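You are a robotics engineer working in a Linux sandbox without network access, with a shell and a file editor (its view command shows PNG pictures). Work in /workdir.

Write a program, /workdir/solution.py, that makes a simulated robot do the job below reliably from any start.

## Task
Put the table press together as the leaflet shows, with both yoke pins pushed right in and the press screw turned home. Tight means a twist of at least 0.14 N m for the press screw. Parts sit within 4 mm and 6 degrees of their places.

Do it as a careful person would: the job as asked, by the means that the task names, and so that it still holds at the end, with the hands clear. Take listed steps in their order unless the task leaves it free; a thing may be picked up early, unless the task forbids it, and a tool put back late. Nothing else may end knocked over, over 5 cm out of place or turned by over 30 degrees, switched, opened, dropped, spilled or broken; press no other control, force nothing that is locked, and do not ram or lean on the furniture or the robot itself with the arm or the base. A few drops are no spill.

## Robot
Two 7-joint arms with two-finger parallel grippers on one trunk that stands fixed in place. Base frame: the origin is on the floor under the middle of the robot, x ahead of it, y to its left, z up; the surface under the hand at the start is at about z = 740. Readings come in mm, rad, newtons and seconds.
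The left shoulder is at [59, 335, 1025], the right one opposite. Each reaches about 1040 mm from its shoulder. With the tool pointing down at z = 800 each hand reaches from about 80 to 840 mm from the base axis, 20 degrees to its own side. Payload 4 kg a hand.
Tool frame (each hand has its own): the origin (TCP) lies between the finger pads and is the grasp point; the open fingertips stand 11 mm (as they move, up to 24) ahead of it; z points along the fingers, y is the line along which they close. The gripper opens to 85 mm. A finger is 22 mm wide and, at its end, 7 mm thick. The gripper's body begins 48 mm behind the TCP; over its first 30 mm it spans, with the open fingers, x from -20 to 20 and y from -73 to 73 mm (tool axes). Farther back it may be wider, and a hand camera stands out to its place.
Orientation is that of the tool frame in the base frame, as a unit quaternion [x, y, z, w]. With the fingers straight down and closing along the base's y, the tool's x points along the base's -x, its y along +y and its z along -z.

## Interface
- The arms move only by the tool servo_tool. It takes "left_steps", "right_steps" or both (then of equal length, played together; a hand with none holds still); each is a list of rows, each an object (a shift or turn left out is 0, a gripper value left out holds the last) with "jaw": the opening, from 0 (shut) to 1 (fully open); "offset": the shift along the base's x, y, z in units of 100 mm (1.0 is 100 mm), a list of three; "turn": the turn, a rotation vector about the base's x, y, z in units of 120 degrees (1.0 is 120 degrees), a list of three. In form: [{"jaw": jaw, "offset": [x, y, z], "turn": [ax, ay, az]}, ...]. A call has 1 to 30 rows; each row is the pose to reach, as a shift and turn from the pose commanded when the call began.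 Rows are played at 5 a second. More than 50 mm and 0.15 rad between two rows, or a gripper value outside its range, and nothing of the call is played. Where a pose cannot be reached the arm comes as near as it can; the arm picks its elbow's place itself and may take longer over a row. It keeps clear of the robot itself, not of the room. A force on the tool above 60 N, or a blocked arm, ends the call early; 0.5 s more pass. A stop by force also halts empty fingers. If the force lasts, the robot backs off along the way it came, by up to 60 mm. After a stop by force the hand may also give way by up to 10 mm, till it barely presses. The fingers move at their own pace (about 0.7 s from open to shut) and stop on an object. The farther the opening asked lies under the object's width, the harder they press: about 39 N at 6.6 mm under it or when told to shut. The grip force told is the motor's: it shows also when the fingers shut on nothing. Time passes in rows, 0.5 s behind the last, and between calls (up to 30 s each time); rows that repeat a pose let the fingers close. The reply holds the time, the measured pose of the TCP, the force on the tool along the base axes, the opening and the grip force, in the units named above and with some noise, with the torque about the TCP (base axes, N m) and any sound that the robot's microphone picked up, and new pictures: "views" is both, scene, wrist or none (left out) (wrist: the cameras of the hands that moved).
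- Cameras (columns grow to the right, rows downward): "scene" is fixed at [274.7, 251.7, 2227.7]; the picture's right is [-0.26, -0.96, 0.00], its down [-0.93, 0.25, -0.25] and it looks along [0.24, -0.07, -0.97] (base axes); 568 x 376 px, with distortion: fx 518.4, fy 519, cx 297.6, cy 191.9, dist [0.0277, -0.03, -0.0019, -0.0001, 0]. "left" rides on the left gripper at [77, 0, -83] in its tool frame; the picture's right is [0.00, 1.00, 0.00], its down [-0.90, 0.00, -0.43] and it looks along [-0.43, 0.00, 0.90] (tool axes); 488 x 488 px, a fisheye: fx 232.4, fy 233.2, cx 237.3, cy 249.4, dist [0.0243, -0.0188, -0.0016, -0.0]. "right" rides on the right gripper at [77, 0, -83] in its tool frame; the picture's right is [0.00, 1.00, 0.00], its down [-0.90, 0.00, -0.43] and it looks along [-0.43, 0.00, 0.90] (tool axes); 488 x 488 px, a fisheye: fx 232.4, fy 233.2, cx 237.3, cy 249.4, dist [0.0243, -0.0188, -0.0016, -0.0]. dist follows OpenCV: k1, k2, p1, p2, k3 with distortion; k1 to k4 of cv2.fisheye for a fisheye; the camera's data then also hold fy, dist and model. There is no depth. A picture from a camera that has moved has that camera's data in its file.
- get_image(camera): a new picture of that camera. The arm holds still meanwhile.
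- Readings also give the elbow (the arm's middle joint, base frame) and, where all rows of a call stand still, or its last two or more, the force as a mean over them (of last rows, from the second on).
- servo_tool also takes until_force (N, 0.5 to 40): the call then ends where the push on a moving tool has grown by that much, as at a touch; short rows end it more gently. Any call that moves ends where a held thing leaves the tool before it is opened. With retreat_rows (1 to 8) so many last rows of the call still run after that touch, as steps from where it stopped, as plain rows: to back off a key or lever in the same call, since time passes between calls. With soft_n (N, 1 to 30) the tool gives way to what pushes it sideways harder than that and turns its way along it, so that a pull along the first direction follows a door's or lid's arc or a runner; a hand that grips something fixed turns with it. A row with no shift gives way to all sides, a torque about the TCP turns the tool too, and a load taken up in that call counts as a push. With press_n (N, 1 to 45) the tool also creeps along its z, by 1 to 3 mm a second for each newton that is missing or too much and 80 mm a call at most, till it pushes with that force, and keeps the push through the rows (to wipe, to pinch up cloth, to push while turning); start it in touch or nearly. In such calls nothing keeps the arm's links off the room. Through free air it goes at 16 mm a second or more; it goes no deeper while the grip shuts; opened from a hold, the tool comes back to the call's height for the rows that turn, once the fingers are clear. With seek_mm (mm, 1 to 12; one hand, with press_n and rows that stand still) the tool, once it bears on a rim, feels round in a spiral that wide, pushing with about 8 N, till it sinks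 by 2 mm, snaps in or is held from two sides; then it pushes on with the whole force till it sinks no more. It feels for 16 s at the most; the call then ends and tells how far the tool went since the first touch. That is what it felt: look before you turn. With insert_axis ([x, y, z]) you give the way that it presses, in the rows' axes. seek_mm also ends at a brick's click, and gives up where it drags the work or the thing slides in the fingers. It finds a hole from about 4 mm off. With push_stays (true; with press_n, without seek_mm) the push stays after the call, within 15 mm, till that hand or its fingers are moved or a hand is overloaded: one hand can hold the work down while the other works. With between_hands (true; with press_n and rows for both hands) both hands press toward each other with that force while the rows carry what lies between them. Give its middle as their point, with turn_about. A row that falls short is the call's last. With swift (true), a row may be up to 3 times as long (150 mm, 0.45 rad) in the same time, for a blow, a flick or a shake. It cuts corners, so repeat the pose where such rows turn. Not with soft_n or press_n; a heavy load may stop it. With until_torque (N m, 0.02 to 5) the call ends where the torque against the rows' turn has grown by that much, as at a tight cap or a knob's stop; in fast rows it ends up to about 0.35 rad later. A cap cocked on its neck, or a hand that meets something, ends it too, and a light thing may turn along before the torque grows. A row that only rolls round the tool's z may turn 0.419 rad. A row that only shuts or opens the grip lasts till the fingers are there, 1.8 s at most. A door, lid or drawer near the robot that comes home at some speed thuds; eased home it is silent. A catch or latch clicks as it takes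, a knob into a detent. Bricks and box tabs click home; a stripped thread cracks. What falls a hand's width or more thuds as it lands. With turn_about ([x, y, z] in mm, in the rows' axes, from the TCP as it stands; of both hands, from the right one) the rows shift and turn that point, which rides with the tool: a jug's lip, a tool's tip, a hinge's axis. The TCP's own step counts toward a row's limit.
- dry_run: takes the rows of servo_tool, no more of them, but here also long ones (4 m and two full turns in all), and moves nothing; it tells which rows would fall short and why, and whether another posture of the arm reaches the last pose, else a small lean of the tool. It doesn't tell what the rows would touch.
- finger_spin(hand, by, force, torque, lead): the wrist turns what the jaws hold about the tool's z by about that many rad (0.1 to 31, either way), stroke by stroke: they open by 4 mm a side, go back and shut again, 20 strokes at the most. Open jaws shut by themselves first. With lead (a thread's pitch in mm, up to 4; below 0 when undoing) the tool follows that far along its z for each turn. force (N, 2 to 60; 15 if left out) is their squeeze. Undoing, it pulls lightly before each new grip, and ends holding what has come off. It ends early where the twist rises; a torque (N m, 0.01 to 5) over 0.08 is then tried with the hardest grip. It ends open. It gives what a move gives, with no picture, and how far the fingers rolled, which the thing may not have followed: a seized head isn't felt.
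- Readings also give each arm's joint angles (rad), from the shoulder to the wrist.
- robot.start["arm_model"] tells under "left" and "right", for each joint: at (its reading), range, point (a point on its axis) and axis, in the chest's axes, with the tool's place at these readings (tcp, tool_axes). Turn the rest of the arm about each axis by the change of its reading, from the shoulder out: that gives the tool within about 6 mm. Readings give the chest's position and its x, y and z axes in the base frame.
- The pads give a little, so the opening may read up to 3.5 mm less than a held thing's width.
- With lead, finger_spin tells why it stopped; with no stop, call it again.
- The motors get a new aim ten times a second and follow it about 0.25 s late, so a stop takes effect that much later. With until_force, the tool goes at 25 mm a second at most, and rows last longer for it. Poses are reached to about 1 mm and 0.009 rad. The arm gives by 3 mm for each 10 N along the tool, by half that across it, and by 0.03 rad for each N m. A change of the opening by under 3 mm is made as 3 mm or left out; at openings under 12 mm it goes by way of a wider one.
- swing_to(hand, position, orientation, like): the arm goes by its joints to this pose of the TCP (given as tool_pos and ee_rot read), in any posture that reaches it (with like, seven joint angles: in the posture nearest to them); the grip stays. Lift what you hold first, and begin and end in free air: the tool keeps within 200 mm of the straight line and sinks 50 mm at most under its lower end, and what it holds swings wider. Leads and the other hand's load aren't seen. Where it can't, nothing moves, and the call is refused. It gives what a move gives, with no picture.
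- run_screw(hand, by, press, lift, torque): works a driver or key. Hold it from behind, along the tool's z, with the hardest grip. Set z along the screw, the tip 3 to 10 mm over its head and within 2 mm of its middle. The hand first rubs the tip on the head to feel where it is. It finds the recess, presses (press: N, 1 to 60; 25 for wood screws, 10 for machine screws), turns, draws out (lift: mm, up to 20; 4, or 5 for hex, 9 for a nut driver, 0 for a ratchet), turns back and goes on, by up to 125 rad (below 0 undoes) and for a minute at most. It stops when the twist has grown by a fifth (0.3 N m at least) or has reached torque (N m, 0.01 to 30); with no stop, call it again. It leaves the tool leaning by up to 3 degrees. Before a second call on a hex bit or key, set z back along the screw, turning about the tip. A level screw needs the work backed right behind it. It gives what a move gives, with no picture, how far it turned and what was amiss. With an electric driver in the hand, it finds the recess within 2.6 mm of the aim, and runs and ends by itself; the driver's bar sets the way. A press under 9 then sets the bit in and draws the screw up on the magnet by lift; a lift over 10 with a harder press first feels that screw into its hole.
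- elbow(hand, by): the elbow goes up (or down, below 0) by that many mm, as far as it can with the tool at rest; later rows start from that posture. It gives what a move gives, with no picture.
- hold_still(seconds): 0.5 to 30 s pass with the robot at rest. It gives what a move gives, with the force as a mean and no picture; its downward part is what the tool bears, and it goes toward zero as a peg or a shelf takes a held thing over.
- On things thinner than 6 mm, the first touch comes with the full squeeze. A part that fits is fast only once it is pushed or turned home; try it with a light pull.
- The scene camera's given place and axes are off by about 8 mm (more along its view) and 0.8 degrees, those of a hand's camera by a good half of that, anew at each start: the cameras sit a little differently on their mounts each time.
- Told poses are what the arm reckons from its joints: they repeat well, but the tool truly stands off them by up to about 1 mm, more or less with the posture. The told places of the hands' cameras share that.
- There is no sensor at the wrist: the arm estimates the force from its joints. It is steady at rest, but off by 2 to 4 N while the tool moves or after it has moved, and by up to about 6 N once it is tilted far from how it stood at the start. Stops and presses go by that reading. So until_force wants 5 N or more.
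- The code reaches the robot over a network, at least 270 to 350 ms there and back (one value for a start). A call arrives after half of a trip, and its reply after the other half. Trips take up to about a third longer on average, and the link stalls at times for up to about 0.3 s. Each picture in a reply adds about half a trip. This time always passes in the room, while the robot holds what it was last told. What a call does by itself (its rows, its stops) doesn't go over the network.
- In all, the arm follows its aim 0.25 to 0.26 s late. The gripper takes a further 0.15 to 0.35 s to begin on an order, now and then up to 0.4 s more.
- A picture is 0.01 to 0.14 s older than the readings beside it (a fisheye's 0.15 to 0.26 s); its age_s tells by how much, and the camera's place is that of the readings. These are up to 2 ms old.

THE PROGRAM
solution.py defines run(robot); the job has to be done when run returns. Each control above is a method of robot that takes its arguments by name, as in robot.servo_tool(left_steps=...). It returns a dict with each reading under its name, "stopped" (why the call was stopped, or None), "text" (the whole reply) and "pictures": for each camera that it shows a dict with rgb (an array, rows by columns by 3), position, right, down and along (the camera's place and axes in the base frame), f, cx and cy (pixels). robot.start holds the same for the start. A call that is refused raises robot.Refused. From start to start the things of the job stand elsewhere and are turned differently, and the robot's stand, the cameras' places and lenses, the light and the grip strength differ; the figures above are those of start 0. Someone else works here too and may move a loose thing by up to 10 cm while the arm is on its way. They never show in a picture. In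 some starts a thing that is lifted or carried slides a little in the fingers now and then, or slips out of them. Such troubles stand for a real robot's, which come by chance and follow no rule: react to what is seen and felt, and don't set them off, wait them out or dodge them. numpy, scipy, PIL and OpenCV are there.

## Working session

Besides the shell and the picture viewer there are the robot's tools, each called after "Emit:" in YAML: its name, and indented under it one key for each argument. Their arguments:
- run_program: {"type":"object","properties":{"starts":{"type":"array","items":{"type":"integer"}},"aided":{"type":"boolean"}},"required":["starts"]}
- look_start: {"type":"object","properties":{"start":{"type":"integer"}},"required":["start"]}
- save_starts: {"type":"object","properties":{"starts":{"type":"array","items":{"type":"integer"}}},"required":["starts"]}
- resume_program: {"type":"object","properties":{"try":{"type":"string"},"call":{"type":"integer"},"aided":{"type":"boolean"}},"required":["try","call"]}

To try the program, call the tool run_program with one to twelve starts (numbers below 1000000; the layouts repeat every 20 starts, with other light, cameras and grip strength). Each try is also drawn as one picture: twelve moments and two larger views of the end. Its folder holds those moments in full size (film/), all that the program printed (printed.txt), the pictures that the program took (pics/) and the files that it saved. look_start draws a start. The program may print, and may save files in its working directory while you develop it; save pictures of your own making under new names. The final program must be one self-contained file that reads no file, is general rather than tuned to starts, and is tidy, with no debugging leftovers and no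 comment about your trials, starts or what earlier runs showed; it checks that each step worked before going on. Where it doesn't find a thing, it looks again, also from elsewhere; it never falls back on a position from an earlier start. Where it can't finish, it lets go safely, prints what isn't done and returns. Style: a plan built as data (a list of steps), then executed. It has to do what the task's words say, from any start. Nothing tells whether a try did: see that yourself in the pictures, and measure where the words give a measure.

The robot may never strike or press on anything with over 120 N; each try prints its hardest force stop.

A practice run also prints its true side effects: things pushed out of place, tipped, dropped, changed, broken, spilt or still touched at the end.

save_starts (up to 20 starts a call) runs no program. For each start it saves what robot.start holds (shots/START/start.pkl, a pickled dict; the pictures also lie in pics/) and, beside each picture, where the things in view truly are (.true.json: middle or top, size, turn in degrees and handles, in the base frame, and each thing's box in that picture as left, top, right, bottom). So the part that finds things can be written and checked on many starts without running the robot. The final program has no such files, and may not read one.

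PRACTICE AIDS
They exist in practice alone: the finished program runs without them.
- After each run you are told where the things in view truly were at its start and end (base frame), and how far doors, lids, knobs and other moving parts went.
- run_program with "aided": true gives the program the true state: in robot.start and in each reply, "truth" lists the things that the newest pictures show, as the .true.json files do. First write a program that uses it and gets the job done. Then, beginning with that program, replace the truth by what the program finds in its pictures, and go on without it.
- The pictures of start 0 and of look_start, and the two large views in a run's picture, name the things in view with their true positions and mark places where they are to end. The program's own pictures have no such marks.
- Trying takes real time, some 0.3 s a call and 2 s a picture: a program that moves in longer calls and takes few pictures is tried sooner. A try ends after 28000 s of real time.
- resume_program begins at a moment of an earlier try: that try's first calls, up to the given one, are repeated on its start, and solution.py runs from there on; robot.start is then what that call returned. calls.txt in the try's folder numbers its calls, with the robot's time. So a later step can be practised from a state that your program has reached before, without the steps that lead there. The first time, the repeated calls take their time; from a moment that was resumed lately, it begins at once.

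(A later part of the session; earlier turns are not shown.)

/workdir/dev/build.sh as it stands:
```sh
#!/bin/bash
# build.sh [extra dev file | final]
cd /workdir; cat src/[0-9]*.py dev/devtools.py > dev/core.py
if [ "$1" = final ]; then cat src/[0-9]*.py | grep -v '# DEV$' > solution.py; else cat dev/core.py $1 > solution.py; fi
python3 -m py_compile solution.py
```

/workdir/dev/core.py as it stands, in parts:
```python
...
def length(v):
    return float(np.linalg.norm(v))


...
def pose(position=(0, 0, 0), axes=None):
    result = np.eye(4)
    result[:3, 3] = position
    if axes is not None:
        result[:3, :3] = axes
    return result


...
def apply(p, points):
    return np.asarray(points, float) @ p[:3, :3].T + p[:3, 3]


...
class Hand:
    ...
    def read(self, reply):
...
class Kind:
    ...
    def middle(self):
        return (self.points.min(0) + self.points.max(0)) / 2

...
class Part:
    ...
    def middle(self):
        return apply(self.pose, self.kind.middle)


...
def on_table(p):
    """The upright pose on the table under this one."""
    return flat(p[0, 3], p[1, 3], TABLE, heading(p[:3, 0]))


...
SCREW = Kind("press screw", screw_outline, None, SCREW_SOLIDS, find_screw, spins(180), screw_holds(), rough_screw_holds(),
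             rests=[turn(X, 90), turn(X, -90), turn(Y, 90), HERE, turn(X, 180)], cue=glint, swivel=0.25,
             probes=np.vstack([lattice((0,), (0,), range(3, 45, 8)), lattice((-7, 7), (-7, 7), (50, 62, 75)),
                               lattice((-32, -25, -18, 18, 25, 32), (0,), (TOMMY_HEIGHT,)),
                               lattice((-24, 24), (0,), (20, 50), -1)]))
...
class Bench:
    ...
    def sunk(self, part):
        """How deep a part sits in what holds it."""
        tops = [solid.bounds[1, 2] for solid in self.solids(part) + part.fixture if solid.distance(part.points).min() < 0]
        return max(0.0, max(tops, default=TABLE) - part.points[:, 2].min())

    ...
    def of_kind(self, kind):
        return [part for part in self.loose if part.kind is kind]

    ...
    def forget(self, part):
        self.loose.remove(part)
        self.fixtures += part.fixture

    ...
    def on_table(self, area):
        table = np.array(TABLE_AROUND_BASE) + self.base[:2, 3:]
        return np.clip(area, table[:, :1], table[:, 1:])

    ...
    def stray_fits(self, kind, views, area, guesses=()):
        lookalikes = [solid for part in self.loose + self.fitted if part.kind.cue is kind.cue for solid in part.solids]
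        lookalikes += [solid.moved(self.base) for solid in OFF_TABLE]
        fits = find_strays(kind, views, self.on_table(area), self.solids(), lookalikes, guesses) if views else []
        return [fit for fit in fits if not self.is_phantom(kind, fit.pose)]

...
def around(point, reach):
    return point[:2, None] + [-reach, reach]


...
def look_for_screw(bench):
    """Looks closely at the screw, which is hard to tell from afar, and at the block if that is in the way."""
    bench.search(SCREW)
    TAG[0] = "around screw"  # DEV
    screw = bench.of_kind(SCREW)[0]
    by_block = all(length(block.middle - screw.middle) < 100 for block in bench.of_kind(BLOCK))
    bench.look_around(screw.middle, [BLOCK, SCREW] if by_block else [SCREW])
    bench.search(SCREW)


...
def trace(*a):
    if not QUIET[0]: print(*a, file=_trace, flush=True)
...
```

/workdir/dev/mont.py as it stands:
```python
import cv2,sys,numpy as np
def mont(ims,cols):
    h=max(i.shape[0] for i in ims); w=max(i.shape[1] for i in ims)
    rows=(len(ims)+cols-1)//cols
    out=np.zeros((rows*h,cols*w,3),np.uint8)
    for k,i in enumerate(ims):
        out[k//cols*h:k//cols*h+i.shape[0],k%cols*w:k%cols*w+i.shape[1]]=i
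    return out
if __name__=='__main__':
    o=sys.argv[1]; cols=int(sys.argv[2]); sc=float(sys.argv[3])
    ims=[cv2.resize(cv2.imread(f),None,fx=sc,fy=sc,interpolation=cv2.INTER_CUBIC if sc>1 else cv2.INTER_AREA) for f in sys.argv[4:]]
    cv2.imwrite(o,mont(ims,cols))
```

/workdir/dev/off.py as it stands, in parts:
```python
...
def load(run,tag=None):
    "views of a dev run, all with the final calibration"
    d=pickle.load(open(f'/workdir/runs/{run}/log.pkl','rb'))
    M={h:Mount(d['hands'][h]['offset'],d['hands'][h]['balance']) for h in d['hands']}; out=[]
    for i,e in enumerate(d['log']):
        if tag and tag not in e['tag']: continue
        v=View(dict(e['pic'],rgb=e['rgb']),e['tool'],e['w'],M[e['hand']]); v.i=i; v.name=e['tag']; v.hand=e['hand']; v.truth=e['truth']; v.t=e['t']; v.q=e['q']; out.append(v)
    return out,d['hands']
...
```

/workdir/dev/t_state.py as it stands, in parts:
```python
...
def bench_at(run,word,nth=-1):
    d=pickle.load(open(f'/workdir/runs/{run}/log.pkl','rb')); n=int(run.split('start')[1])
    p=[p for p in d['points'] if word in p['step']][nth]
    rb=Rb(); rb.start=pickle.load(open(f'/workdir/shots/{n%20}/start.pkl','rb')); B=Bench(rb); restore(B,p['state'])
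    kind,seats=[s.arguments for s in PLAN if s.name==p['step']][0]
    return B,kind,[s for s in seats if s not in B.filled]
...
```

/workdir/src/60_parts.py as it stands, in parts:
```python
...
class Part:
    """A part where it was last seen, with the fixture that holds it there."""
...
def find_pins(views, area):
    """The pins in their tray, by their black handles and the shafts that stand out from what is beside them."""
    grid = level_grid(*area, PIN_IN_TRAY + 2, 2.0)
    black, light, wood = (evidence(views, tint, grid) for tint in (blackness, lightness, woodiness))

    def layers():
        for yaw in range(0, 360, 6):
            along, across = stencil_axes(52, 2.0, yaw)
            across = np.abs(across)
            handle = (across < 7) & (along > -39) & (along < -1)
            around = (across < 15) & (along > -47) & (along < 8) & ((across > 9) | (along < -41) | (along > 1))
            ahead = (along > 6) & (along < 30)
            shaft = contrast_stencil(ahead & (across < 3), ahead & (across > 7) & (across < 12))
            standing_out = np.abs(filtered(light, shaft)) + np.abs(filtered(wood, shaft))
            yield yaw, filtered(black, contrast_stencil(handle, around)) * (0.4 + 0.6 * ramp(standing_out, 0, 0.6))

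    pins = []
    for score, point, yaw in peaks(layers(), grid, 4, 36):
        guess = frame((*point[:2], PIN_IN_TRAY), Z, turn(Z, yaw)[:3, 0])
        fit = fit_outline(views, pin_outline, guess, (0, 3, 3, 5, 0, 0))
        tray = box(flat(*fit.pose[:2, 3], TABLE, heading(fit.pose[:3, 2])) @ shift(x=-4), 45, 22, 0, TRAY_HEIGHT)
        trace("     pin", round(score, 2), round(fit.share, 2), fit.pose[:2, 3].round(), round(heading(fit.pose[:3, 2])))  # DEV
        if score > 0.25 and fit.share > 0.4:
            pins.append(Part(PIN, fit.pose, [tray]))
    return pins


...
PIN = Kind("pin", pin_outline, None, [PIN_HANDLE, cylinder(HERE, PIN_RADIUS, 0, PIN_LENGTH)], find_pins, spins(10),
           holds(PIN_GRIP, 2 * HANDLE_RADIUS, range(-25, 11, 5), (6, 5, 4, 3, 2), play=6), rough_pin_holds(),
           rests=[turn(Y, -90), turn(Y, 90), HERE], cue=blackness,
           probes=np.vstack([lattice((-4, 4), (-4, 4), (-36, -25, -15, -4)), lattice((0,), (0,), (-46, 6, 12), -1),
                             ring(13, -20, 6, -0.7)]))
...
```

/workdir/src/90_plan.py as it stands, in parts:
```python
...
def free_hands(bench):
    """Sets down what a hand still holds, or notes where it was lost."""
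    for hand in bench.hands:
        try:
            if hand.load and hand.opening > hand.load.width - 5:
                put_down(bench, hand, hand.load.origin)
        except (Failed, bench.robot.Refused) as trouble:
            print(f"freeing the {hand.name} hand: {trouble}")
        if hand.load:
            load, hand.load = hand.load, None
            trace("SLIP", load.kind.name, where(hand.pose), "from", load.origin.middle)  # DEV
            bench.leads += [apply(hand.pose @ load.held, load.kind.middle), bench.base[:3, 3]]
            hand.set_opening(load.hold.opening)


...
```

```bash
cd /workdir; python3 dev/sumr.py 041 2>&1 | cut -c1-260 | head -70; grep -n "STEP look closely" -A200 runs/041_start220/trace.txt | cut -c1-200 | head -120
```

```text
== 041_start220 stave:1,3,1,3,3,1,1,1,1,3,1,6 hoop:1 plate:1 yoke:1 pin:1,1 screw:0,0,0,3 swings 0 strokes 25 free 1 [['0.80', '0.29']]
    SLIP press screw [ 822. -120.  859.] yaw -172 lean [20.  3.] from [ 825.13 -119.63  783.53]
    stray found press screw [541. 228. 781.] [ 0.15 -0.08 -0.99]
    T the fingers missed the press screw: they stood 0.0 mm apart
    T the press screw is not felt where it was seen
    T the press screw is not where it was
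    T the press screw is not felt where it was seen
== 041_start221 stave:1,1,1,1,1,1,1,1,3,1,6,3 hoop:1 plate:1 yoke:1 pin:1,1 screw:10 swings 0 strokes 24 free 0 [['0.12', '-0.20']]
== 041_start222 stave:1,1,1,1,1,1,3,7,1,3,6,3 hoop:1 plate:1 yoke:1 pin:1,1 screw:1 swings 0 strokes 25 free 0 [['0.44', '-0.02']]
== 041_start225 stave:1,1,1,6,1,2,2,2,4,3,1,4 hoop:1 plate:1 yoke:1 pin:4,1 screw:1 swings 0 strokes 24 free 1 [['0.53', '-0.02']]
== 041_start236 stave:1,1,1,1,1,2,1,3,4,1,3,6 hoop:1 plate:1 yoke:1 pin:1,4 screw:1 swings 0 strokes 25 free 0 [['0.49', '-0.06']]
== 041_start237 stave:1,1,1,1,1,1,2,2,3,6,1,3 hoop:1 plate:0,1 yoke:1 pin:1,3 screw:1 swings 0 strokes 25 free 0 [['0.89', '0.01']]
    SLIP pressing plate [538. 359. 880.] yaw 169 lean [0. 0.] from [578.15 476.57 786.5 ]
    stray found pressing plate [559. 417. 789.] [-0. -0.  1.]
    stray found press screw [ 481. -312.  754.] [-0.24 -0.97 -0.02]
== 041_start239 stave:1,2,1,2,1,1,3,1,4,3,10,3 hoop:1 plate:1 yoke:1 pin:0,3,1 screw:1 swings 1 strokes 25 free 0 [['0.86', '0.03']]
    T the pin is not where it was
    DETOUR press screw right cost 233 68 w 11.6 take [ 633. -161.  771.] yaw 91 lean [-9.  0.] put [710. -70. 771.] yaw 90 lean [ 0. -0.]
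    stray found press screw [713. -80. 753.] [-0. -1.  0.]
== 041_start256 stave:3,1,1,1,3,1,1,9,6,6,9,13 hoop:1 plate:1 yoke:1 pin:1,1 screw:6 swings 0 strokes 25 free 0 [['0.76', '-0.09']]
== 041_start257 stave:1,1,1,3,3,1,1,1,1,1,1,3 hoop:1 plate:1 yoke:1 pin:4,1 screw:1 swings 0 strokes 24 free 0 [['0.61', '-0.10']]
    stray found press screw [ 478. -309.  753.] [-0.23 -0.97 -0.01]
    grip 30.0
== 041_start259 stave:3,1,3,3,1,1,1,1,1,2,1,2 hoop:1 plate:1 yoke:2 pin:1,1 screw:1 swings 0 strokes 25 free 1 [['0.89', '-0.01']]
    DETOUR press screw right cost 241 80 w 11.0 take [ 657. -199.  767.] yaw -179 lean [0. 0.] put [ 738. -208.  767.] yaw -180 lean [0. 0.]
    stray found press screw [ 710. -177.  753.] [-0.01 -1.    0.  ]
== 041_start277 stave:1,1,3,1,1,2,9,3,1,4,4,1 hoop:1 plate:1 yoke:2 pin:1,1 screw:1 swings 0 strokes 24 free 0 [['0.55', '0.03']]
    stray found press screw [ 481. -305.  753.] [-0.24 -0.97 -0.01]
== 041_start279 stave:1,1,1,1,1,1,1,1,1,1,1,1 hoop:1 plate:1 yoke:1 pin:1,3 screw:1 swings 0 strokes 24 free 1 [['0.48', '0.05']]
    DETOUR press screw right cost 234 74 w 11.6 take [ 630. -162.  774.] yaw 93 lean [-6.  0.] put [710. -70. 774.] yaw 90 lean [-0. -0.]
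    stray found press screw [710. -79. 753.] [-0.   -1.    0.02]
    grip 31.2
180:STEP look closely at the press screw 1050 call 427
181-     block 0.73 [ 826. -119.] 0.32 [ 691. -117.] 0.30 [ 696. -264.] 0.26 [ 883. -120.] 0.22 [958.  12.] 0.35 [ 764. -124.]
182-  found block [ 826. -119.  740.] [0. 0. 1.]
183-     screw 0.39/0.58 [ 825. -119.  744.]U 0.22/0.38 [ 696. -256.  744.]U 0.22/0.34 [ 699. -157.  753.]
184-  found press screw [ 825. -119.  744.] [0. 0. 1.]
185-STEP put the press screw into the nut 1078 call 436
186-JOB press screw right cost 57 6 w 26.0 take [ 822. -120.  821.] yaw -174 lean [20.  2.] put [ 591.  117. 1002.] yaw -105 lean [ 5. 19.]
187-  pre #59 0.67 66 [ 0.1 -0.5  0. ] [0.  0.  1.9]
188-  at [0.02 0.42 0.45] [-0.5  3.   1.2]
189-   STOP servo_tool stopped in row 9 (right hand): the held thing left the tool; the commanded pose is now the measured one
190-TROUBLE put the press screw into the nut the press screw slipped out of the right hand
191-SLIP press screw [ 822. -120.  859.] yaw -172 lean [20.  3.] from [ 825.13 -119.63  783.53]
192-STEP put the press screw into the nut 1102 call 444
193-     stray press screw 0.26/115 [647.  42. 753.] 0.26/115 [647.  42. 753.] 0.26/110 [647.  42. 753.]
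194-     stray press screw 0.18/129 [648.  43. 753.] 0.18/129 [648.  43. 753.] 0.27/55 [571.   9. 857.]
195-     stray press screw 0.35/93 [583. 276. 781.] 0.31/106 [572. 267. 781.] 0.29/93 [579. 278. 778.]
196-     stray press screw 0.35/181 [546. 234. 783.] 0.31/165 [548. 235. 781.] 0.31/160 [548. 235. 780.]
197-     stray press screw 0.31/222 [545. 239. 780.] 0.28/207 [542. 239. 781.] 0.25/205 [542. 238. 780.]
198-     stray press screw 0.30/142 [549. 236. 796.] 0.25/194 [548. 235. 819.] 0.21/154 [547. 236. 815.]
199-     screw 0.27/0.46 [932. 208. 743.]U 0.24/0.46 [963. 275. 753.] 0.25/0.42 [888. 438. 741.]U
200-  found press screw [645. 241. 753.] [-0.09  1.   -0.  ]
201-JOB press screw left cost 123 38 w 26.0 take [640. 290. 770.] yaw -85 lean [  6. -10.] put [581. 136. 974.] yaw 120 lean [ 40. -69.]
202-  pre #88 0.41 44 [-0.8 -0.1  0.3] [-0.5  5.3 -0. ]
203-  at [-0.26 -0.61  0.05] [-2.7  0.9  0.8]
204-     screw 0.22/0.34 [693. 389. 753.] 0.21/0.36 [542. 162. 744.]U 0.23/0.31 [744. 311. 753.]
205-     stray press screw 0.29/182 [545. 235. 781.] 0.27/164 [550. 239. 790.] 0.25/194 [549. 239. 791.]
206-     stray press screw 0.40/232 [541. 228. 781.] 0.34/203 [546. 226. 780.] 0.28/209 [542. 239. 780.]
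207-  stray found press screw [541. 228. 781.] [ 0.15 -0.08 -0.99]
208-TROUBLE put the press screw into the nut the fingers missed the press screw: they stood 0.0 mm apart
209-STEP put the press screw into the nut 1421 call 534
210-DRAG press screw left [536. 235. 845.] yaw 30 lean [  8. -13.] [-51.96  30.     0.  ]
211-  touch None [ 0.57  0.13 -5.49]
212-     screw 0.22/0.35 [711. 305. 753.] 0.22/0.36 [668. 291. 742.]U 0.20/0.31 [644. 240. 753.]
213-     stray press screw 0.28/73 [595.  66. 913.] 0.29/78 [594.  68. 905.] 0.26/87 [596.  64. 912.]
214-     stray press screw 0.33/146 [544.   3. 780.] 0.28/168 [544.   4. 787.] 0.26/155 [545.   8. 786.]
215-     stray press screw 0.25/188 [639.  25. 762.] 0.25/188 [639.  25. 762.] 0.24/138 [646.  36. 752.]
216-TROUBLE put the press screw into the nut the press screw is not felt where it was seen
217-STEP put the press screw into the nut 1550 call 564
218-     screw 0.27/0.43 [932. 208. 744.]U 0.38/0.30 [420. 156. 742.]U 0.24/0.39 [888. 438. 742.]U
219-  found press screw [420. 156. 742.] [0. 0. 1.]
220-JOB press screw left cost 23 0 w 26.0 take [420. 156. 819.] yaw 85 lean [0. 0.] put [ 590.  121. 1002.] yaw 105 lean [-0.  0.]
221-  pre #113 0.29 27 [ 0.2 -0.2  0. ] [ 0.   0.  -2.4]
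222-     screw 0.26/0.42 [603. 286. 753.] 0.25/0.39 [548. 247. 744.]U 0.20/0.40 [559. 276. 737.]U
223-  found press screw [603. 286. 753.] [-1.   -0.03 -0.  ]
224-TROUBLE put the press screw into the nut the press screw is not where it was
225-STEP put the press screw into the nut 1614 call 583
226-DRAG press screw left [549. 284. 790.] yaw -90 lean [-0. -0.] [-49.24  -8.68   0.  ]
227-  touch None [ 0.22  0.01 -5.78]
228-     screw 0.25/0.35 [657. 298. 753.] 0.23/0.31 [704. 304. 753.] 0.18/0.36 [679. 305. 742.]U
229-     stray press screw 0.17/116 [440. 174. 830.] 0.14/122 [443. 174. 827.] 0.16/106 [425. 163. 780.]
230-TROUBLE put the press screw into the nut the press screw is not felt where it was seen
231-STEP put the press screw into the nut 1670 call 595
232-     screw 0.28/0.43 [932. 208. 743.]U 0.28/0.39 [887. 438. 742.]U 0.24/0.42 [969. 267. 753.]
233-     stray press screw 0.39/315 [877. 399. 781.] 0.35/304 [882. 429. 780.] 0.33/321 [879. 398. 780.]
234-     stray press screw 0.29/263 [888. 395. 775.] 0.31/278 [889. 431. 765.] 0.27/238 [889. 398. 775.]
235-     screw 0.29/0.57 [ 825. -119.  744.]U 0.31/0.47 [ 436. -135.  753.] 0.30/0.44 [ 685. -150.  753.]
236-  found press screw [ 825. -119.  744.] [0. 0. 1.]
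237-JOB press screw right cost 77 6 w 26.0 take [ 822. -119.  821.] yaw 2 lean [20.  1.] put [ 588.  120. 1002.] yaw -0 lean [20. -0.]
238-  pre #134 0.63 62 [ 1.7 -0.7  0. ] [0. 0. 1.]
239-  at [0.14 0.44 0.22] [0.7 2.2 1.9]
240-  hover [0.8 1.7 0.4] 40.4 25.9 [ 0.6   0.89 -0.76  0.67  0.87  1.53  2.1 ]
241-  held #135 0.49 49 [ 1.5 -0.5 -0.3] [-0.2 -0.  -0. ]
242-  peck [0. 0.] 1.9
243-  peck [1.6 0. ] 1.9
244-  peck [-1.6  0. ] 8.6 then 26.4/22.0 [-0.4  2.7  2.2] [ 2.17  0.45 -4.39]
245-  press 0.8 [-1.   1.  10.4]
246-STEP turn the press screw home 1845 call 647
247-  stroke 25.9 [590. 121. 984.] yaw 90 lean [0. 0.] now 0.47 [-1.5  1.5  6.8] 0.946 None
248-  stroke 25.9 [591. 120. 984.] yaw 179 lean [0. 0.] now 0.45 [-1.5  1.3  6.3] -0.461 None
249-  stroke 25.9 [591. 120. 984.] yaw 90 lean [ 0. -0.] now 0.44 [-1.3  2.1  7.2] 0.965 None
250-  stroke 25.9 [591. 121. 984.] yaw 179 lean [0. 0.] now 0.30 [-1.9  1.6  6. ] -0.435 None
251-  stroke 25.9 [591. 121. 984.] yaw 90 lean [-0. -0.] now 0.44 [-2.5  2.9  6.4] 0.986 None
252-  stroke 25.9 [591. 121. 985.] yaw 180 lean [0. 0.] now 0.20 [-1.5  0.8  6.5] -0.417 None
253-  stroke 25.9 [590. 121. 985.] yaw 90 lean [ 0. -0.] now 0.34 [-3.1  1.8  4.4] 1.0 None
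254-  stroke 25.9 [591. 121. 985.] yaw -180 lean [0. 0.] now 0.38 [-2.2  0.3  5.7] -0.414 None
255-  stroke 25.9 [590. 120. 984.] yaw 90 lean [-0. -0.] now 0.33 [-1.6  1.5  4.1] 1.016 None
256-  stroke 25.9 [591. 120. 985.] yaw 180 lean [-0.  0.] now 0.25 [-3.4  1.   5.5] -0.4 None
257-  stroke 25.9 [590. 120. 985.] yaw 90 lean [ 0. -0.] now 0.46 [-2.2  1.7  6.7] 1.025 None
258-  stroke 25.9 [591. 120. 985.] yaw 180 lean [ 0. -0.] now 0.23 [-1.2  2.1  4.5] -0.391 None
259-  stroke 25.9 [590. 121. 984.] yaw 90 lean [0. 0.] now 0.45 [-1.5  2.5  5.3] 1.033 None
260-  stroke 25.9 [590. 121. 985.] yaw 180 lean [ 0. -0.] now 0.25 [-1.2  1.6  5. ] -0.382 None
261-  stroke 25.9 [590. 120. 984.] yaw 90 lean [0. 0.] now 0.44 [-2.1  2.1  5.1] 1.037 None
262-  stroke 25.9 [591. 121. 985.] yaw -120 lean [0. 0.] now 0.34 [-0.6 -0.5 -0.3] -1.342 stopped in row 5 (le
263-    tighten free
264-  stroke 25.9 [591. 120. 985.] yaw 101 lean [ 0. -0.] now 0.39 [-0.4 -0.2  4.5] 0.871 None
265-  stroke 25.9 [591. 120. 985.] yaw -169 lean [0. 0.] now 0.40 [-1.4 -0.2  5.3] -0.553 None
266-  stroke 25.9 [590. 119. 984.] yaw 101 lean [ 0. -0.] now 0.32 [-1.   0.   5.9] 0.869 None
267-  stroke 25.9 [590. 120. 985.] yaw -170 lean [0. 0.] now 0.34 [-1.7  0.6  5.6] -0.546 None
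268-  stroke 25.9 [590. 120. 985.] yaw 101 lean [ 0. -0.] now 0.45 [-1.7  0.8  6.9] 0.871 None
269-  stroke 25.9 [590. 120. 984.] yaw -170 lean [ 0. -0.] now 0.26 [-1.6 -1.   5.5] -0.543 None
270-  stroke 25.9 [590. 120. 984.] yaw 101 lean [ 0. -0.] now 0.36 [-1.9  0.7  6.9] 0.873 None
271-  stroke 25.9 [590. 120. 984.] yaw -169 lean [0. 0.] now 0.35 [-2.   1.5  7.4] -0.553 None
272-  stroke 25.7 [590. 120. 984.] yaw 176 lean [0. 0.] now -0.04 [-0.8 -0.4  0.5] -0.311 stopped in row 3 (le
273-    tighten [590. 120. 984.] yaw 165 lean [0. 0.] 0.80 open 0.29
274-  press -0.3 [-2.   1.6  6.3]
275-END real 2328 cpu 293
```

```bash
cd /workdir && ls runs/041_start277/film; python3 dev/mont.py v/end041.png 3 1.0 runs/041_start277/film/11_* runs/040_start214/film/11_* runs/040_start218/film/11_* ; for s in 237 239; do echo == $s; grep -B8 -A14 "TROUBLE" runs/041_start$s/trace.txt | cut -c1-200; done
```

```text
00_0s.png
01_38s.png
02_94s.png
03_151s.png
04_237s.png
05_333s.png
06_511s.png
07_702s.png
08_868s.png
09_1025s.png
10_1264s.png
11_1432s.png
== 237
  peck [0. 0.] 7.5 then 14.7/16.0 [0.3 2.2 8.3] [-0.01 -0.62  1.02]
  press -0.8 [0.1 0.6 7.2]
  press -0.5 [0.9 1.7 8.4]
STEP put the pressing plate inside 759 call 337
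JOB pressing plate left cost 26 0 w 23.0 take [579. 476. 831.] yaw -165 lean [-0. -0.] put [440.  70. 898.] yaw 105 lean [-0.  0.]
  pre #47 0.52 62 [-0.8  0.2  0. ] [ 0.  0. -0.]
  at [-1.16 -0.14  0.23] [ 1.4  1.5 -0.6]
   STOP servo_tool stopped in row 8 (left hand): the held thing left the tool; the commanded pose is now the measured one
TROUBLE put the pressing plate inside the pressing plate slipped out of the left hand
SLIP pressing plate [538. 359. 880.] yaw 169 lean [0. 0.] from [578.15 476.57 786.5 ]
STEP put the pressing plate inside 780 call 346
     stray pressing plate 0.69/332 [559. 417. 787.] 0.69/329 [559. 417. 787.] 0.74/354 [559. 417. 788.]
     stray pressing plate 0.65/339 [559. 417. 789.] 0.69/358 [559. 417. 788.] 0.64/328 [559. 417. 788.]
  stray found pressing plate [559. 417. 789.] [-0. -0.  1.]
JOB pressing plate left cost 25 0 w 23.0 take [559. 417. 833.] yaw -58 lean [0. 0.] put [440.  70. 898.] yaw -165 lean [-0. -0.]
  pre #56 0.61 73 [-0.3 -0.4 -0. ] [-0.  -0.   0.2]
  at [0.17 0.59 0.7 ] [ 1.6  1.5 -0.5]
  hover [ 1.8  0.8 -2.7] 27.8 23.9 [ 0.41  0.41 -0.28  1.49  0.11  1.25 -0.96]
  held #57 0.90 75 [0.4 0.7 0.2] [ 0.3 -1.7  0. ]
  peck [0. 0.] 7.5 then 78.3/81.7 [ 1.1  1.  -0.3] [-0.36 -1.34  3.37]
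  press 0.1 [-0.7  2.7  8.8]
STEP stand the yoke in its sockets 886 call 382
JOB yoke right cost 24 0 w 22.0 take [ 531. -401.  922.] yaw -171 lean [-0.  0.] put [440.  69. 947.] yaw -90 lean [-0. -0.]
== 239
STEP push pin 1 right in 900 call 400
JOB pin right cost 49 2 w 16.0 take [ 475. -393.  777.] yaw -178 lean [0. 0.] put [456.  47. 804.] yaw 0 lean [-0. 20.]
  pre #51 0.05 5 [ 0.   4.4 -0.1] [-1.2  0.   0. ]
     pin 0.47 0.44 [ 589. -324.] -179
     pin 0.46 0.23 [ 586. -231.] 178
     pin 0.41 0.35 [ 546. -330.] 14
     pin 0.4 0.33 [ 508. -335.] -179
     stray pin 0.17/146 [ 622. -319.  750.] 0.17/146 [ 622. -319.  750.] 0.18/157 [ 622. -320.  750.]
TROUBLE push pin 1 right in the pin is not where it was
STEP push pin 1 right in 934 call 410
JOB pin left cost 53 2 w 16.0 take [ 418. -162.  777.] yaw -6 lean [0. 0.] put [456.  47. 804.] yaw -0 lean [ 0. 20.]
  pre #56 0.72 76 [ 0.   1.  -1.3] [-1.8  0.   0. ]
  at [ 0.16 -0.27  0.42] [1.2 1.8 1.2]
  hover [-0.9  0.7 -2.3] 25.5 16.0 [ 0.48  0.9  -0.64  1.56  0.72  1.23  1.75]
  held #57 0.84 59 [-1.8  0.6  3.3] [-0.4 -1.3 -0.1]
  peck [0. 0.] 3.0
  peck [-0.65 -1.13] 3.3
  peck [ 0.65 -1.13] 8.6 then 33.9/32.0 [-8.1  4.1  3. ] [-1.37  0.48  1.8 ]
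  press 0.3 [-9.9  2.3  1.4]
STEP push pin 2 right in 1013 call 437
     pin 0.48 0.18 [312. 203.] 90
     pin 0.48 0.21 [315. 160.] -90
     pin 0.4 0.51 [487. 327.] 173
```

View /workdir/v/end041.png

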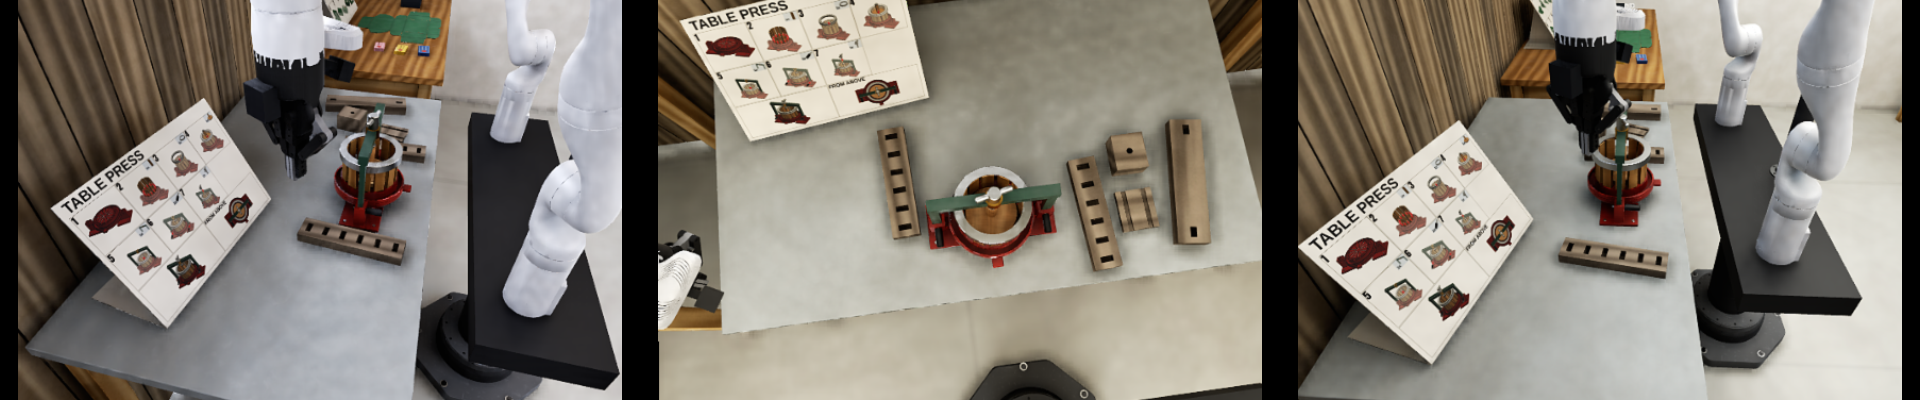

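```bash
cd /workdir && head -24 runs/041_start239/trace.txt | cut -c1-200; grep -n "STEP push pin 2" -A22 runs/041_start239/trace.txt | cut -c1-200; grep -h "^     pin" -m4 runs/041_start2*/trace.txt | awk '{printf "%s/%s ", $2,$3; if(NR%4==0) print ""}'; cat src/65_stray.py
```

```text
STEP find the base 0 call 0
STEP look over the table 74 call 29
     rack 0.81 0.88 0.86 0.81 0.72 0.83 0.91 [474. -21.]
  found stave [579. -28. 846.] [0. 0. 1.]
  found stave [537. -25. 846.] [0. 0. 1.]
  found stave [495. -22. 846.] [0. 0. 1.]
  found stave [453. -20. 846.] [0. 0. 1.]
  found stave [411. -17. 846.] [0. 0. 1.]
  found stave [369. -14. 846.] [0. 0. 1.]
  found yoke [ 492. -295.  922.] [-0. -0.  1.]
     pin 0.58 0.42 [ 453. -394.] -178
     pin 0.56 0.44 [ 495. -392.] 4
     pin 0.55 0.67 [ 440. -164.] -6
     pin 0.54 0.76 [ 446. -123.] -11
  found pin [ 453. -394.  758.] [-1.   -0.04  0.  ]
  found pin [ 440. -164.  758.] [ 0.99 -0.11  0.  ]
     block 0.92 [ 564. -163.] 0.46 [ 439. -120.] 0.35 [ 600. -279.] 0.38 [ 379. -301.] 0.43 [410. -17.] 0.46 [534. -26.]
  found block [ 564. -163.  740.] [0. 0. 1.]
     screw 0.42/0.46 [ 626. -132.  753.] 0.37/0.35 [ 564. -240.  753.] 0.31/0.38 [ 638. -270.  753.]
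  found press screw [ 626. -132.  753.] [ 0.09 -1.   -0.  ]
     rack 0.83 0.94 0.85 0.86 0.86 0.72 0.81 [530. 357.]
  found stave [634. 340. 846.] [0. 0. 1.]
  found stave [592. 347. 846.] [0. 0. 1.]
  found stave [551. 354. 846.] [0. 0. 1.]
190:STEP push pin 2 right in 1013 call 437
191-     pin 0.48 0.18 [312. 203.] 90
192-     pin 0.48 0.21 [315. 160.] -90
193-     pin 0.4 0.51 [487. 327.] 173
194-     pin 0.4 0.23 [311. 239.] 95
195-     stray pin 0.24/93 [549. 270. 748.] 0.24/93 [549. 270. 748.] 0.21/63 [547. 270. 748.]
196-     stray pin 0.30/169 [526. 322. 762.] 0.30/169 [526. 322. 762.] 0.28/188 [542. 318. 765.]
197-     pin 0.51 0.79 [ 445. -123.] -11
198-     pin 0.46 0.41 [491.  15.] 177
199-     pin 0.44 0.42 [526.  14.] -1
200-     pin 0.37 0.45 [849. 210.] 177
201-  found pin [ 445. -123.  758.] [ 0.98 -0.2   0.  ]
202-JOB pin left cost 84 2 w 16.0 take [ 423. -119.  777.] yaw -11 lean [0. 0.] put [456. 293. 804.] yaw -0 lean [ -0. -20.]
203-  pre #70 0.70 74 [ 0.  -0.8 -0.9] [2.5 0.  0. ]
204-  at [-0.03  0.13  0.62] [-0.6  1.3  0.5]
205-  hover [-0.6 -0.3 -0.3] 25.9 16.0 [ 0.19  0.6   0.54  2.18 -0.96  0.81 -2.05]
206-  held #71 0.73 49 [-1.5  0.1  3.3] [-0.  -1.2 -0. ]
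207-  peck [0. 0.] 7.5 then 33.3/32.0 [-8.   1.   2.1] [-0.57  0.23  1.3 ]
208-  press 0.5 [-11.3   1.2   3.2]
209-STEP look closely at the press screw 1162 call 485
210-     block 0.86 [ 564. -163.] 0.37 [ 598. -276.] 0.32 [ 500. -289.] 0.30 [505. -33.] 0.32 [566. -36.] 0.36 [ 500. -144.]
211-  found block [ 564. -163.  740.] [0. 0. 1.]
212-     screw 0.46/0.47 [ 629. -131.  753.] 0.30/0.32 [ 646. -263.  741.]U 0.41/0.23 [ 566. -242.  753.]
0.48/0.77 0.46/0.67 0.36/0.5 0.36/0.19 
0.67/0.69 0.65/0.6 0.34/0.28 0.31/0.16 
0.66/0.65 0.65/0.73 0.45/0.3 0.37/0.62 
0.76/0.7 0.76/0.7 0.45/0.2 0.38/0.58 
0.7/0.76 0.67/0.68 0.44/0.18 0.35/0.59 
0.65/0.66 0.61/0.76 0.44/0.19 0.37/0.7 
0.58/0.42 0.56/0.44 0.55/0.67 0.54/0.76 
0.67/0.67 0.65/0.73 0.39/0.15 0.32/0.54 
0.71/0.78 0.7/0.69 0.43/0.19 0.37/0.27 
0.74/0.7 0.71/0.67 0.56/0.27 0.4/0.34 
0.77/0.77 0.73/0.69 0.48/0.17 0.41/0.44 
0.74/0.76 0.73/0.77 0.36/0.36 0.34/0.42 


# ---------------------------------------------------------------- parts that lie anyhow

VOXEL, HIGHEST_STRAY, UNSURE = 3.0, 200.0, 0.3


class Carving:
    """For each voxel over an area of the table, how well all pictures agree that it looks like a kind of part."""

    def __init__(self, views, area, cue, solids, lookalikes):
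        layers = [level_grid(*area, z, VOXEL) for z in np.arange(TABLE + 1, TABLE + HIGHEST_STRAY, VOXEL)]
        self.voxels = np.array(layers, np.float32).transpose(2, 1, 0, 3)
        total, count = 0.0, 0
        for view in views:
            planes = np.dstack([cue(view.smooth * view.mount.balance), view.sight(solids, lookalikes)]).astype(np.float32)
            uv = view.project(self.voxels).astype(np.float32).reshape(len(self.voxels), -1, 2)
            value, sight = cv2.remap(planes, uv, None, cv2.INTER_LINEAR).reshape(*self.voxels.shape[:3], 2).T
            seen = np.linalg.norm(self.voxels - view.eye, axis=-1).T < sight + 2
            total, count = total + seen * np.log(value + 0.1), count + seen
        self.values = (np.exp((total + 0.7 * np.log(UNSURE + 0.1)) / (count + 0.7)) - 0.1).T.copy()
        likely = np.flatnonzero(self.values > UNSURE / 2)
        points = self.voxels.reshape(-1, 3)[likely]
        for solid in solids:
            near = np.flatnonzero(((points > solid.bounds[0]) & (points < solid.bounds[1])).all(1))
            self.values.flat[likely[near[solid.distance(points[near]) < -2]]] = 0

    def covers(self, point):
        return ((self.voxels[0, 0, 0] < point) & (point < self.voxels[-1, -1, -1])).all()

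    def at(self, points):
        index = np.rint((points - self.voxels[0, 0, 0]) / VOXEL).astype(int)
        inside = ((index >= 0) & (index < self.values.shape)).all(-1)
        return inside * self.values.take(np.ravel_multi_index(np.moveaxis(index, -1, 0), self.values.shape, "clip"))


def likely_poses(kind, carving, count=8):
    """Poses of a part that suit the carving, by hill climbing from many random ones."""
    random = np.random.default_rng(0)
    probes, weights = kind.probes[:, :3] - kind.middle, kind.probes[:, 3] / kind.probes[:, 3].clip(0).sum()

    def scores(middles, axes):
        return carving.at(middles[..., None, :] + probes @ axes.swapaxes(-1, -2)) @ weights

    def turns(vectors):
        return Rotation.from_rotvec(vectors.reshape(-1, 3), degrees=True).as_matrix().reshape(*vectors.shape, 3)

    odds, many = (carving.values.ravel().astype(float) - UNSURE).clip(0) ** 4 + 1e-30, 120000
    axes = turns(random.uniform(0, 360, (many, 1)) * Z) @ turns(random.normal(0, 30, (many, 3)) * random.random((many, 1)))
    axes = axes @ random.choice(np.array(kind.rests)[:, :3, :3], many)
    middles = carving.voxels.reshape(-1, 3)[random.choice(len(odds), many, p=odds / odds.sum())]
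    middles = middles - (axes @ random.choice(probes[weights > 0], many)[..., None])[..., 0]
    best = np.argsort(-scores(middles, axes))[:600]
    middles, axes, each = middles[best], axes[best], np.arange(len(best))
    for stride in np.geomspace(7, 0.7, 16):
        steps = random.normal(0, stride, (len(each), 14, 6)) * (np.arange(14) > 0)[:, None]
        middles = middles[:, None] + steps[..., :3]
        axes = turns(steps[..., 3:] * 50 / np.abs(probes).max()) @ axes[:, None]
        best = scores(middles, axes).argmax(1)
        middles, axes = middles[each, best], axes[each, best]
    found = []
    for k in np.argsort(-scores(middles, axes)):
        guess = pose(middles[k], axes[k]) @ shift(*-kind.middle)
        if len(found) < count and all(kind.distance(guess, other) > 7 for other in found):
            found.append(guess)
    return found


def settled(kind, guess):
    """The poses near this one in which a part rests squarely on something level."""
    middle, found = apply(guess, kind.middle), []
    for rest in kind.rests:
        up = max(((guess @ like)[:3, :3] @ rest[2, :3] for like in kind.alike), key=lambda axis: axis[2])
        if angle_between(up, Z) < 60:
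            upright = turn(unit(np.cross(up, Z)), angle_between(up, Z))
            found.append(shift(*middle) @ upright @ shift(*-middle) @ guess)
    return found


def find_strays(kind, views, area, solids, lookalikes, guesses):
    """Fits of a part in any pose among the known solids, the surest first. A level pose is the likelier one."""
    carving = Carving(views, area, kind.cue, solids, [solid.grown(3) for solid in lookalikes])

    def fitted(guess, tilt):
        for _ in range(2):
            fit = refit(views, kind, guess, (3, 3, 3, tilt, tilt, 6), solids, pose(apply(guess, kind.middle)),
                        reaches=(5, 3.5, 2.5, 1.5))
            guess = shift(z=max(0.0, TABLE - apply(fit.pose, kind.points)[:, 2].min())) @ fit.pose
        return fit.weight * (1 if tilt else 1.25), replace(fit, pose=guess)

    fits = sorted((fitted(guess, 5) for guess in [*guesses, *likely_poses(kind, carving)]), key=lambda pair: -pair[0])
    fits += [fitted(guess, 0) for _, fit in fits[:4] for guess in settled(kind, fit.pose)]
    fits = [fit for _, fit in sorted(fits, key=lambda pair: -pair[0]) if carving.covers(apply(fit.pose, kind.middle))]
    trace("     stray", kind.name, *[f"{f.crisp:.2f}/{f.count} {apply(f.pose, kind.middle).round()}" for f in fits[:3]])  # DEV
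    return fits
```

```bash
cd /workdir/dev && cat > t_x.py <<'E'
from t_state import *
run='041_start220'
vs,h=load(run)
B,kind,seats=bench_at(run,'the nut',0)
origin=B.of_kind(SCREW)[0]; B.forget(origin)
core.trace=lambda *a: print(*a)
print([(v.i,v.name) for v in vs if 55<=v.i<=70])
for name,views in (('around',[v for v in vs if v.name=='around screw'][:4]),('lead',[v for v in vs if v.name.startswith('lead')][:4])):
    fits=B.stray_fits(SCREW,views,around(origin.middle,200),[origin.pose])
    for f in fits[:5]: print(name,f'{f.crisp:.2f} {f.share:.2f} {f.count} {f.weight:.0f}',apply(f.pose,SCREW.middle).round(),f.pose[:3,2])
    print([p.middle.round() for p in SCREW.find(views,B.on_table(around(origin.middle,200)))])
E
python3 t_x.py
```

```text
[(55, 'around screw'), (56, 'around screw'), (57, 'around screw'), (58, 'around screw'), (59, 'pre press screw'), (60, 'lead press screw'), (61, 'lead press screw'), (62, 'lead press screw'), (63, 'lead press screw'), (64, 'examine press screw'), (65, 'examine press screw'), (66, 'examine press screw'), (67, 'examine press screw'), (68, 'lead press screw'), (69, 'lead press screw'), (70, 'lead press screw')]
     stray press screw 0.51/228 [ 825. -119.  784.] 0.54/241 [ 827. -121.  783.] 0.27/191 [647.  20. 753.]
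around 0.51 0.58 228 59 [ 825. -119.  784.] [ 0. -0.  1.]
around 0.54 0.61 241 70 [ 827. -121.  783.] [-0.07  0.07  1.  ]
around 0.27 0.50 191 14 [647.  20. 753.] [-0.01  1.   -0.  ]
around 0.27 0.50 191 14 [647.  20. 753.] [-0.01  1.   -0.  ]
around 0.23 0.52 186 10 [649.  19. 754.] [-0.04  0.98  0.2 ]
     screw 0.39/0.58 [ 825. -119.  744.]U 0.24/0.42 [671.   2. 745.]U 0.26/0.35 [ 661. -294.  753.]
[array([ 825., -119.,  783.])]
     stray press screw 0.59/259 [ 827. -123.  783.] 0.54/234 [ 825. -120.  783.] 0.28/119 [647.  32. 753.]
lead 0.59 0.66 259 91 [ 827. -123.  783.] [-0.05  0.11  0.99]
lead 0.54 0.59 234 68 [ 825. -120.  783.] [ 0. -0.  1.]
lead 0.28 0.53 119 9 [647.  32. 753.] [-0.  1. -0.]
lead 0.28 0.53 119 9 [647.  32. 753.] [-0.  1. -0.]
lead 0.27 0.54 112 8 [647.  42. 753.] [ 0.02  1.   -0.  ]
     screw 0.36/0.60 [ 825. -120.  744.]U 0.25/0.45 [671.   0. 742.]U 0.25/0.36 [ 661. -294.  753.]
[array([ 825., -120.,  783.]), array([671.,   0., 781.])]
```

```bash
cd /workdir && python3 - <<'E'
p='src/90_plan.py'; s=open(p).read()
old='''            bench.leads += [apply(hand.pose @ load.held, load.kind.middle), bench.base[:3, 3]]
'''
new='''            lost_at = apply(hand.pose @ load.held, load.kind.middle)
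            if length(lost_at - load.origin.middle) < bench.sunk(load.origin) + 5:
                bench.loose.append(load.origin)         # not yet clear of what held it, it has slid back in
            else:
                bench.leads += [lost_at, bench.base[:3, 3]]
'''
assert old in s
open(p,'w').write(s.replace(old,new))
p='src/60_parts.py'; s=open(p).read()
old='''            pins.append(Part(PIN, fit.pose, [tray]))
    return pins
'''
new='''            pins.append((score * fit.share, Part(PIN, fit.pose, [tray])))
    return [part for _, part in sorted(pins, key=lambda pair: -pair[0])]
'''
assert old in s
open(p,'w').write(s.replace(old,new))
E
cat dev/embed.py; python3 - <<'E'
import glob,re
# ranking margin of true pins over false ones in all recorded surveys
worst=[]
for f in sorted(glob.glob('/workdir/runs/0[234]*/trace.txt')):
    L=[l.split() for l in open(f).read().split('STEP stand stave 1')[0].split('\n') if l.startswith('     pin')][:4]
    if len(L)==4:
        v=sorted(((float(l[1])*float(l[2]),float(l[1]),float(l[2])) for l in L),reverse=True)
        worst.append((round(v[1][0]-v[2][0],2),f.split('/')[-2],[(a,b) for _,a,b in v]))
for w in sorted(worst)[:8]: print(w)
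print(len(worst))
E
```

```text
"embed.py run step-name [nth] : prints RESUME literal; the call number goes to stderr"
import sys,pickle,base64,zlib
d=pickle.load(open(f'/workdir/runs/{sys.argv[1]}/log.pkl','rb'))
p=[p for p in d['points'] if sys.argv[2] in p['step']][int(sys.argv[3]) if len(sys.argv)>3 else 0]
print(p['step'],'call',p['call'],file=sys.stderr)
print('RESUME = pickle.loads(__import__("zlib").decompress(__import__("base64").b64decode("%s")))'%base64.b64encode(zlib.compress(pickle.dumps(p))).decode())
(0.01, '031_start135', [(0.58, 0.55), (0.61, 0.33), (0.61, 0.31), (0.59, 0.23)])
(0.05, '020_start63', [(0.55, 0.71), (0.47, 0.57), (0.47, 0.47), (0.47, 0.45)])
(0.08, '025_start106', [(0.49, 0.56), (0.47, 0.51), (0.4, 0.41), (0.46, 0.24)])
(0.08, '031_start126', [(0.62, 0.76), (0.6, 0.62), (0.43, 0.68), (0.41, 0.48)])
(0.08, '031_start130', [(0.7, 0.67), (0.66, 0.59), (0.46, 0.68), (0.49, 0.27)])
(0.12, '041_start239', [(0.54, 0.76), (0.55, 0.67), (0.56, 0.44), (0.58, 0.42)])
(0.13, '041_start220', [(0.48, 0.77), (0.46, 0.67), (0.36, 0.5), (0.36, 0.19)])
(0.15, '031_start133', [(0.53, 0.71), (0.53, 0.56), (0.38, 0.38), (0.39, 0.28)])
126
```

```bash
cd /workdir && python3 dev/embed.py 041_start220 "into the nut" 0 > /tmp/resume.py && dev/build.sh /tmp/resume.py && tail -c 200 solution.py
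```

```text
s+jjw3VsGbL09nnuVKE0kmYg379rtLUTwrYo4ghiXq3xkBib9QxAJlmIPGdirI7npVdwIm1wGOfuXyIKNp017dyRIpQOglz0J+xt6hnTSBvnIjVr2x5PM0rWyWtBWqKmqMM1Ba1Rm1QY9QKNUFpqB1qpvwuU1BLDKfHSEQpBGc+zuBhzFjVilUi8fk/wDaQ/g==")))put the press screw into the nut call 436
```

Emit:
resume_program:
  try: "041_start220"
  call: 436

```text
start 220: the program ran to its end; ended at 1464 s after 151 calls; force stops 0; side effects: none; picture: runs/042_start220/film.png
truly, at the start (base frame, mm): oak stave middle [552.0, 328.0, 796.0], turned -82.0 degrees; oak stave middle [593.0, 334.0, 796.0], turned -82.0 degrees; oak stave middle [635.0, 340.0, 796.0], turned -82.0 degrees; oak stave middle [677.0, 345.0, 796.0], turned -82.0 degrees; oak stave middle [718.0, 351.0, 796.0], turned -82.0 degrees; oak stave middle [760.0, 357.0, 796.0], turned -82.0 degrees; oak stave middle [462.0, -99.0, 796.0], turned -94.0 degrees; oak stave middle [504.0, -102.0, 796.0], turned -94.0 degrees; oak stave middle [546.0, -105.0, 796.0], turned -94.0 degrees; oak stave middle [587.0, -107.0, 796.0], turned -94.0 degrees; oak stave middle [629.0, -110.0, 796.0], turned -94.0 degrees; oak stave middle [671.0, -113.0, 796.0], turned -94.0 degrees; yoke pin middle [556.0, -182.0, 758.0], turned -95.0 degrees; yoke pin middle [551.0, -226.0, 758.0], turned -95.0 degrees; top hoop middle [532.0, 543.0, 749.0], turned 179.0 degrees; pressing plate middle [740.0, 600.0, 787.0], turned 110.0 degrees
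truly, at the end (base frame, mm): oak stave middle [645.0, 152.0, 835.0], turned -60.0 degrees; oak stave middle [622.0, 176.0, 835.0], turned -29.0 degrees; oak stave middle [590.0, 184.0, 835.0], turned 0.0 degrees; oak stave middle [654.0, 120.0, 835.0], turned 90.0 degrees; oak stave middle [622.0, 65.0, 835.0], turned 29.0 degrees; oak stave middle [590.0, 56.0, 835.0], turned -180.0 degrees; oak stave middle [535.0, 88.0, 835.0], turned 120.0 degrees; oak stave middle [558.0, 176.0, 835.0], turned -150.0 degrees; oak stave middle [645.0, 88.0, 835.0], turned -120.0 degrees; oak stave middle [534.0, 152.0, 835.0], turned -120.0 degrees; oak stave middle [558.0, 64.0, 835.0], turned 150.0 degrees; oak stave middle [526.0, 120.0, 835.0], turned 90.0 degrees; yoke pin middle [573.0, 236.0, 786.0], turned -91.0 degrees; yoke pin middle [573.0, 5.0, 786.0], turned -89.0 degrees; top hoop middle [590.0, 120.0, 879.0], turned -60.0 degrees; pressing plate middle [590.0, 118.0, 854.0], turned -98.0 degrees
put the press screw into the nut: the press screw slipped out of the right hand
the press is assembled
```

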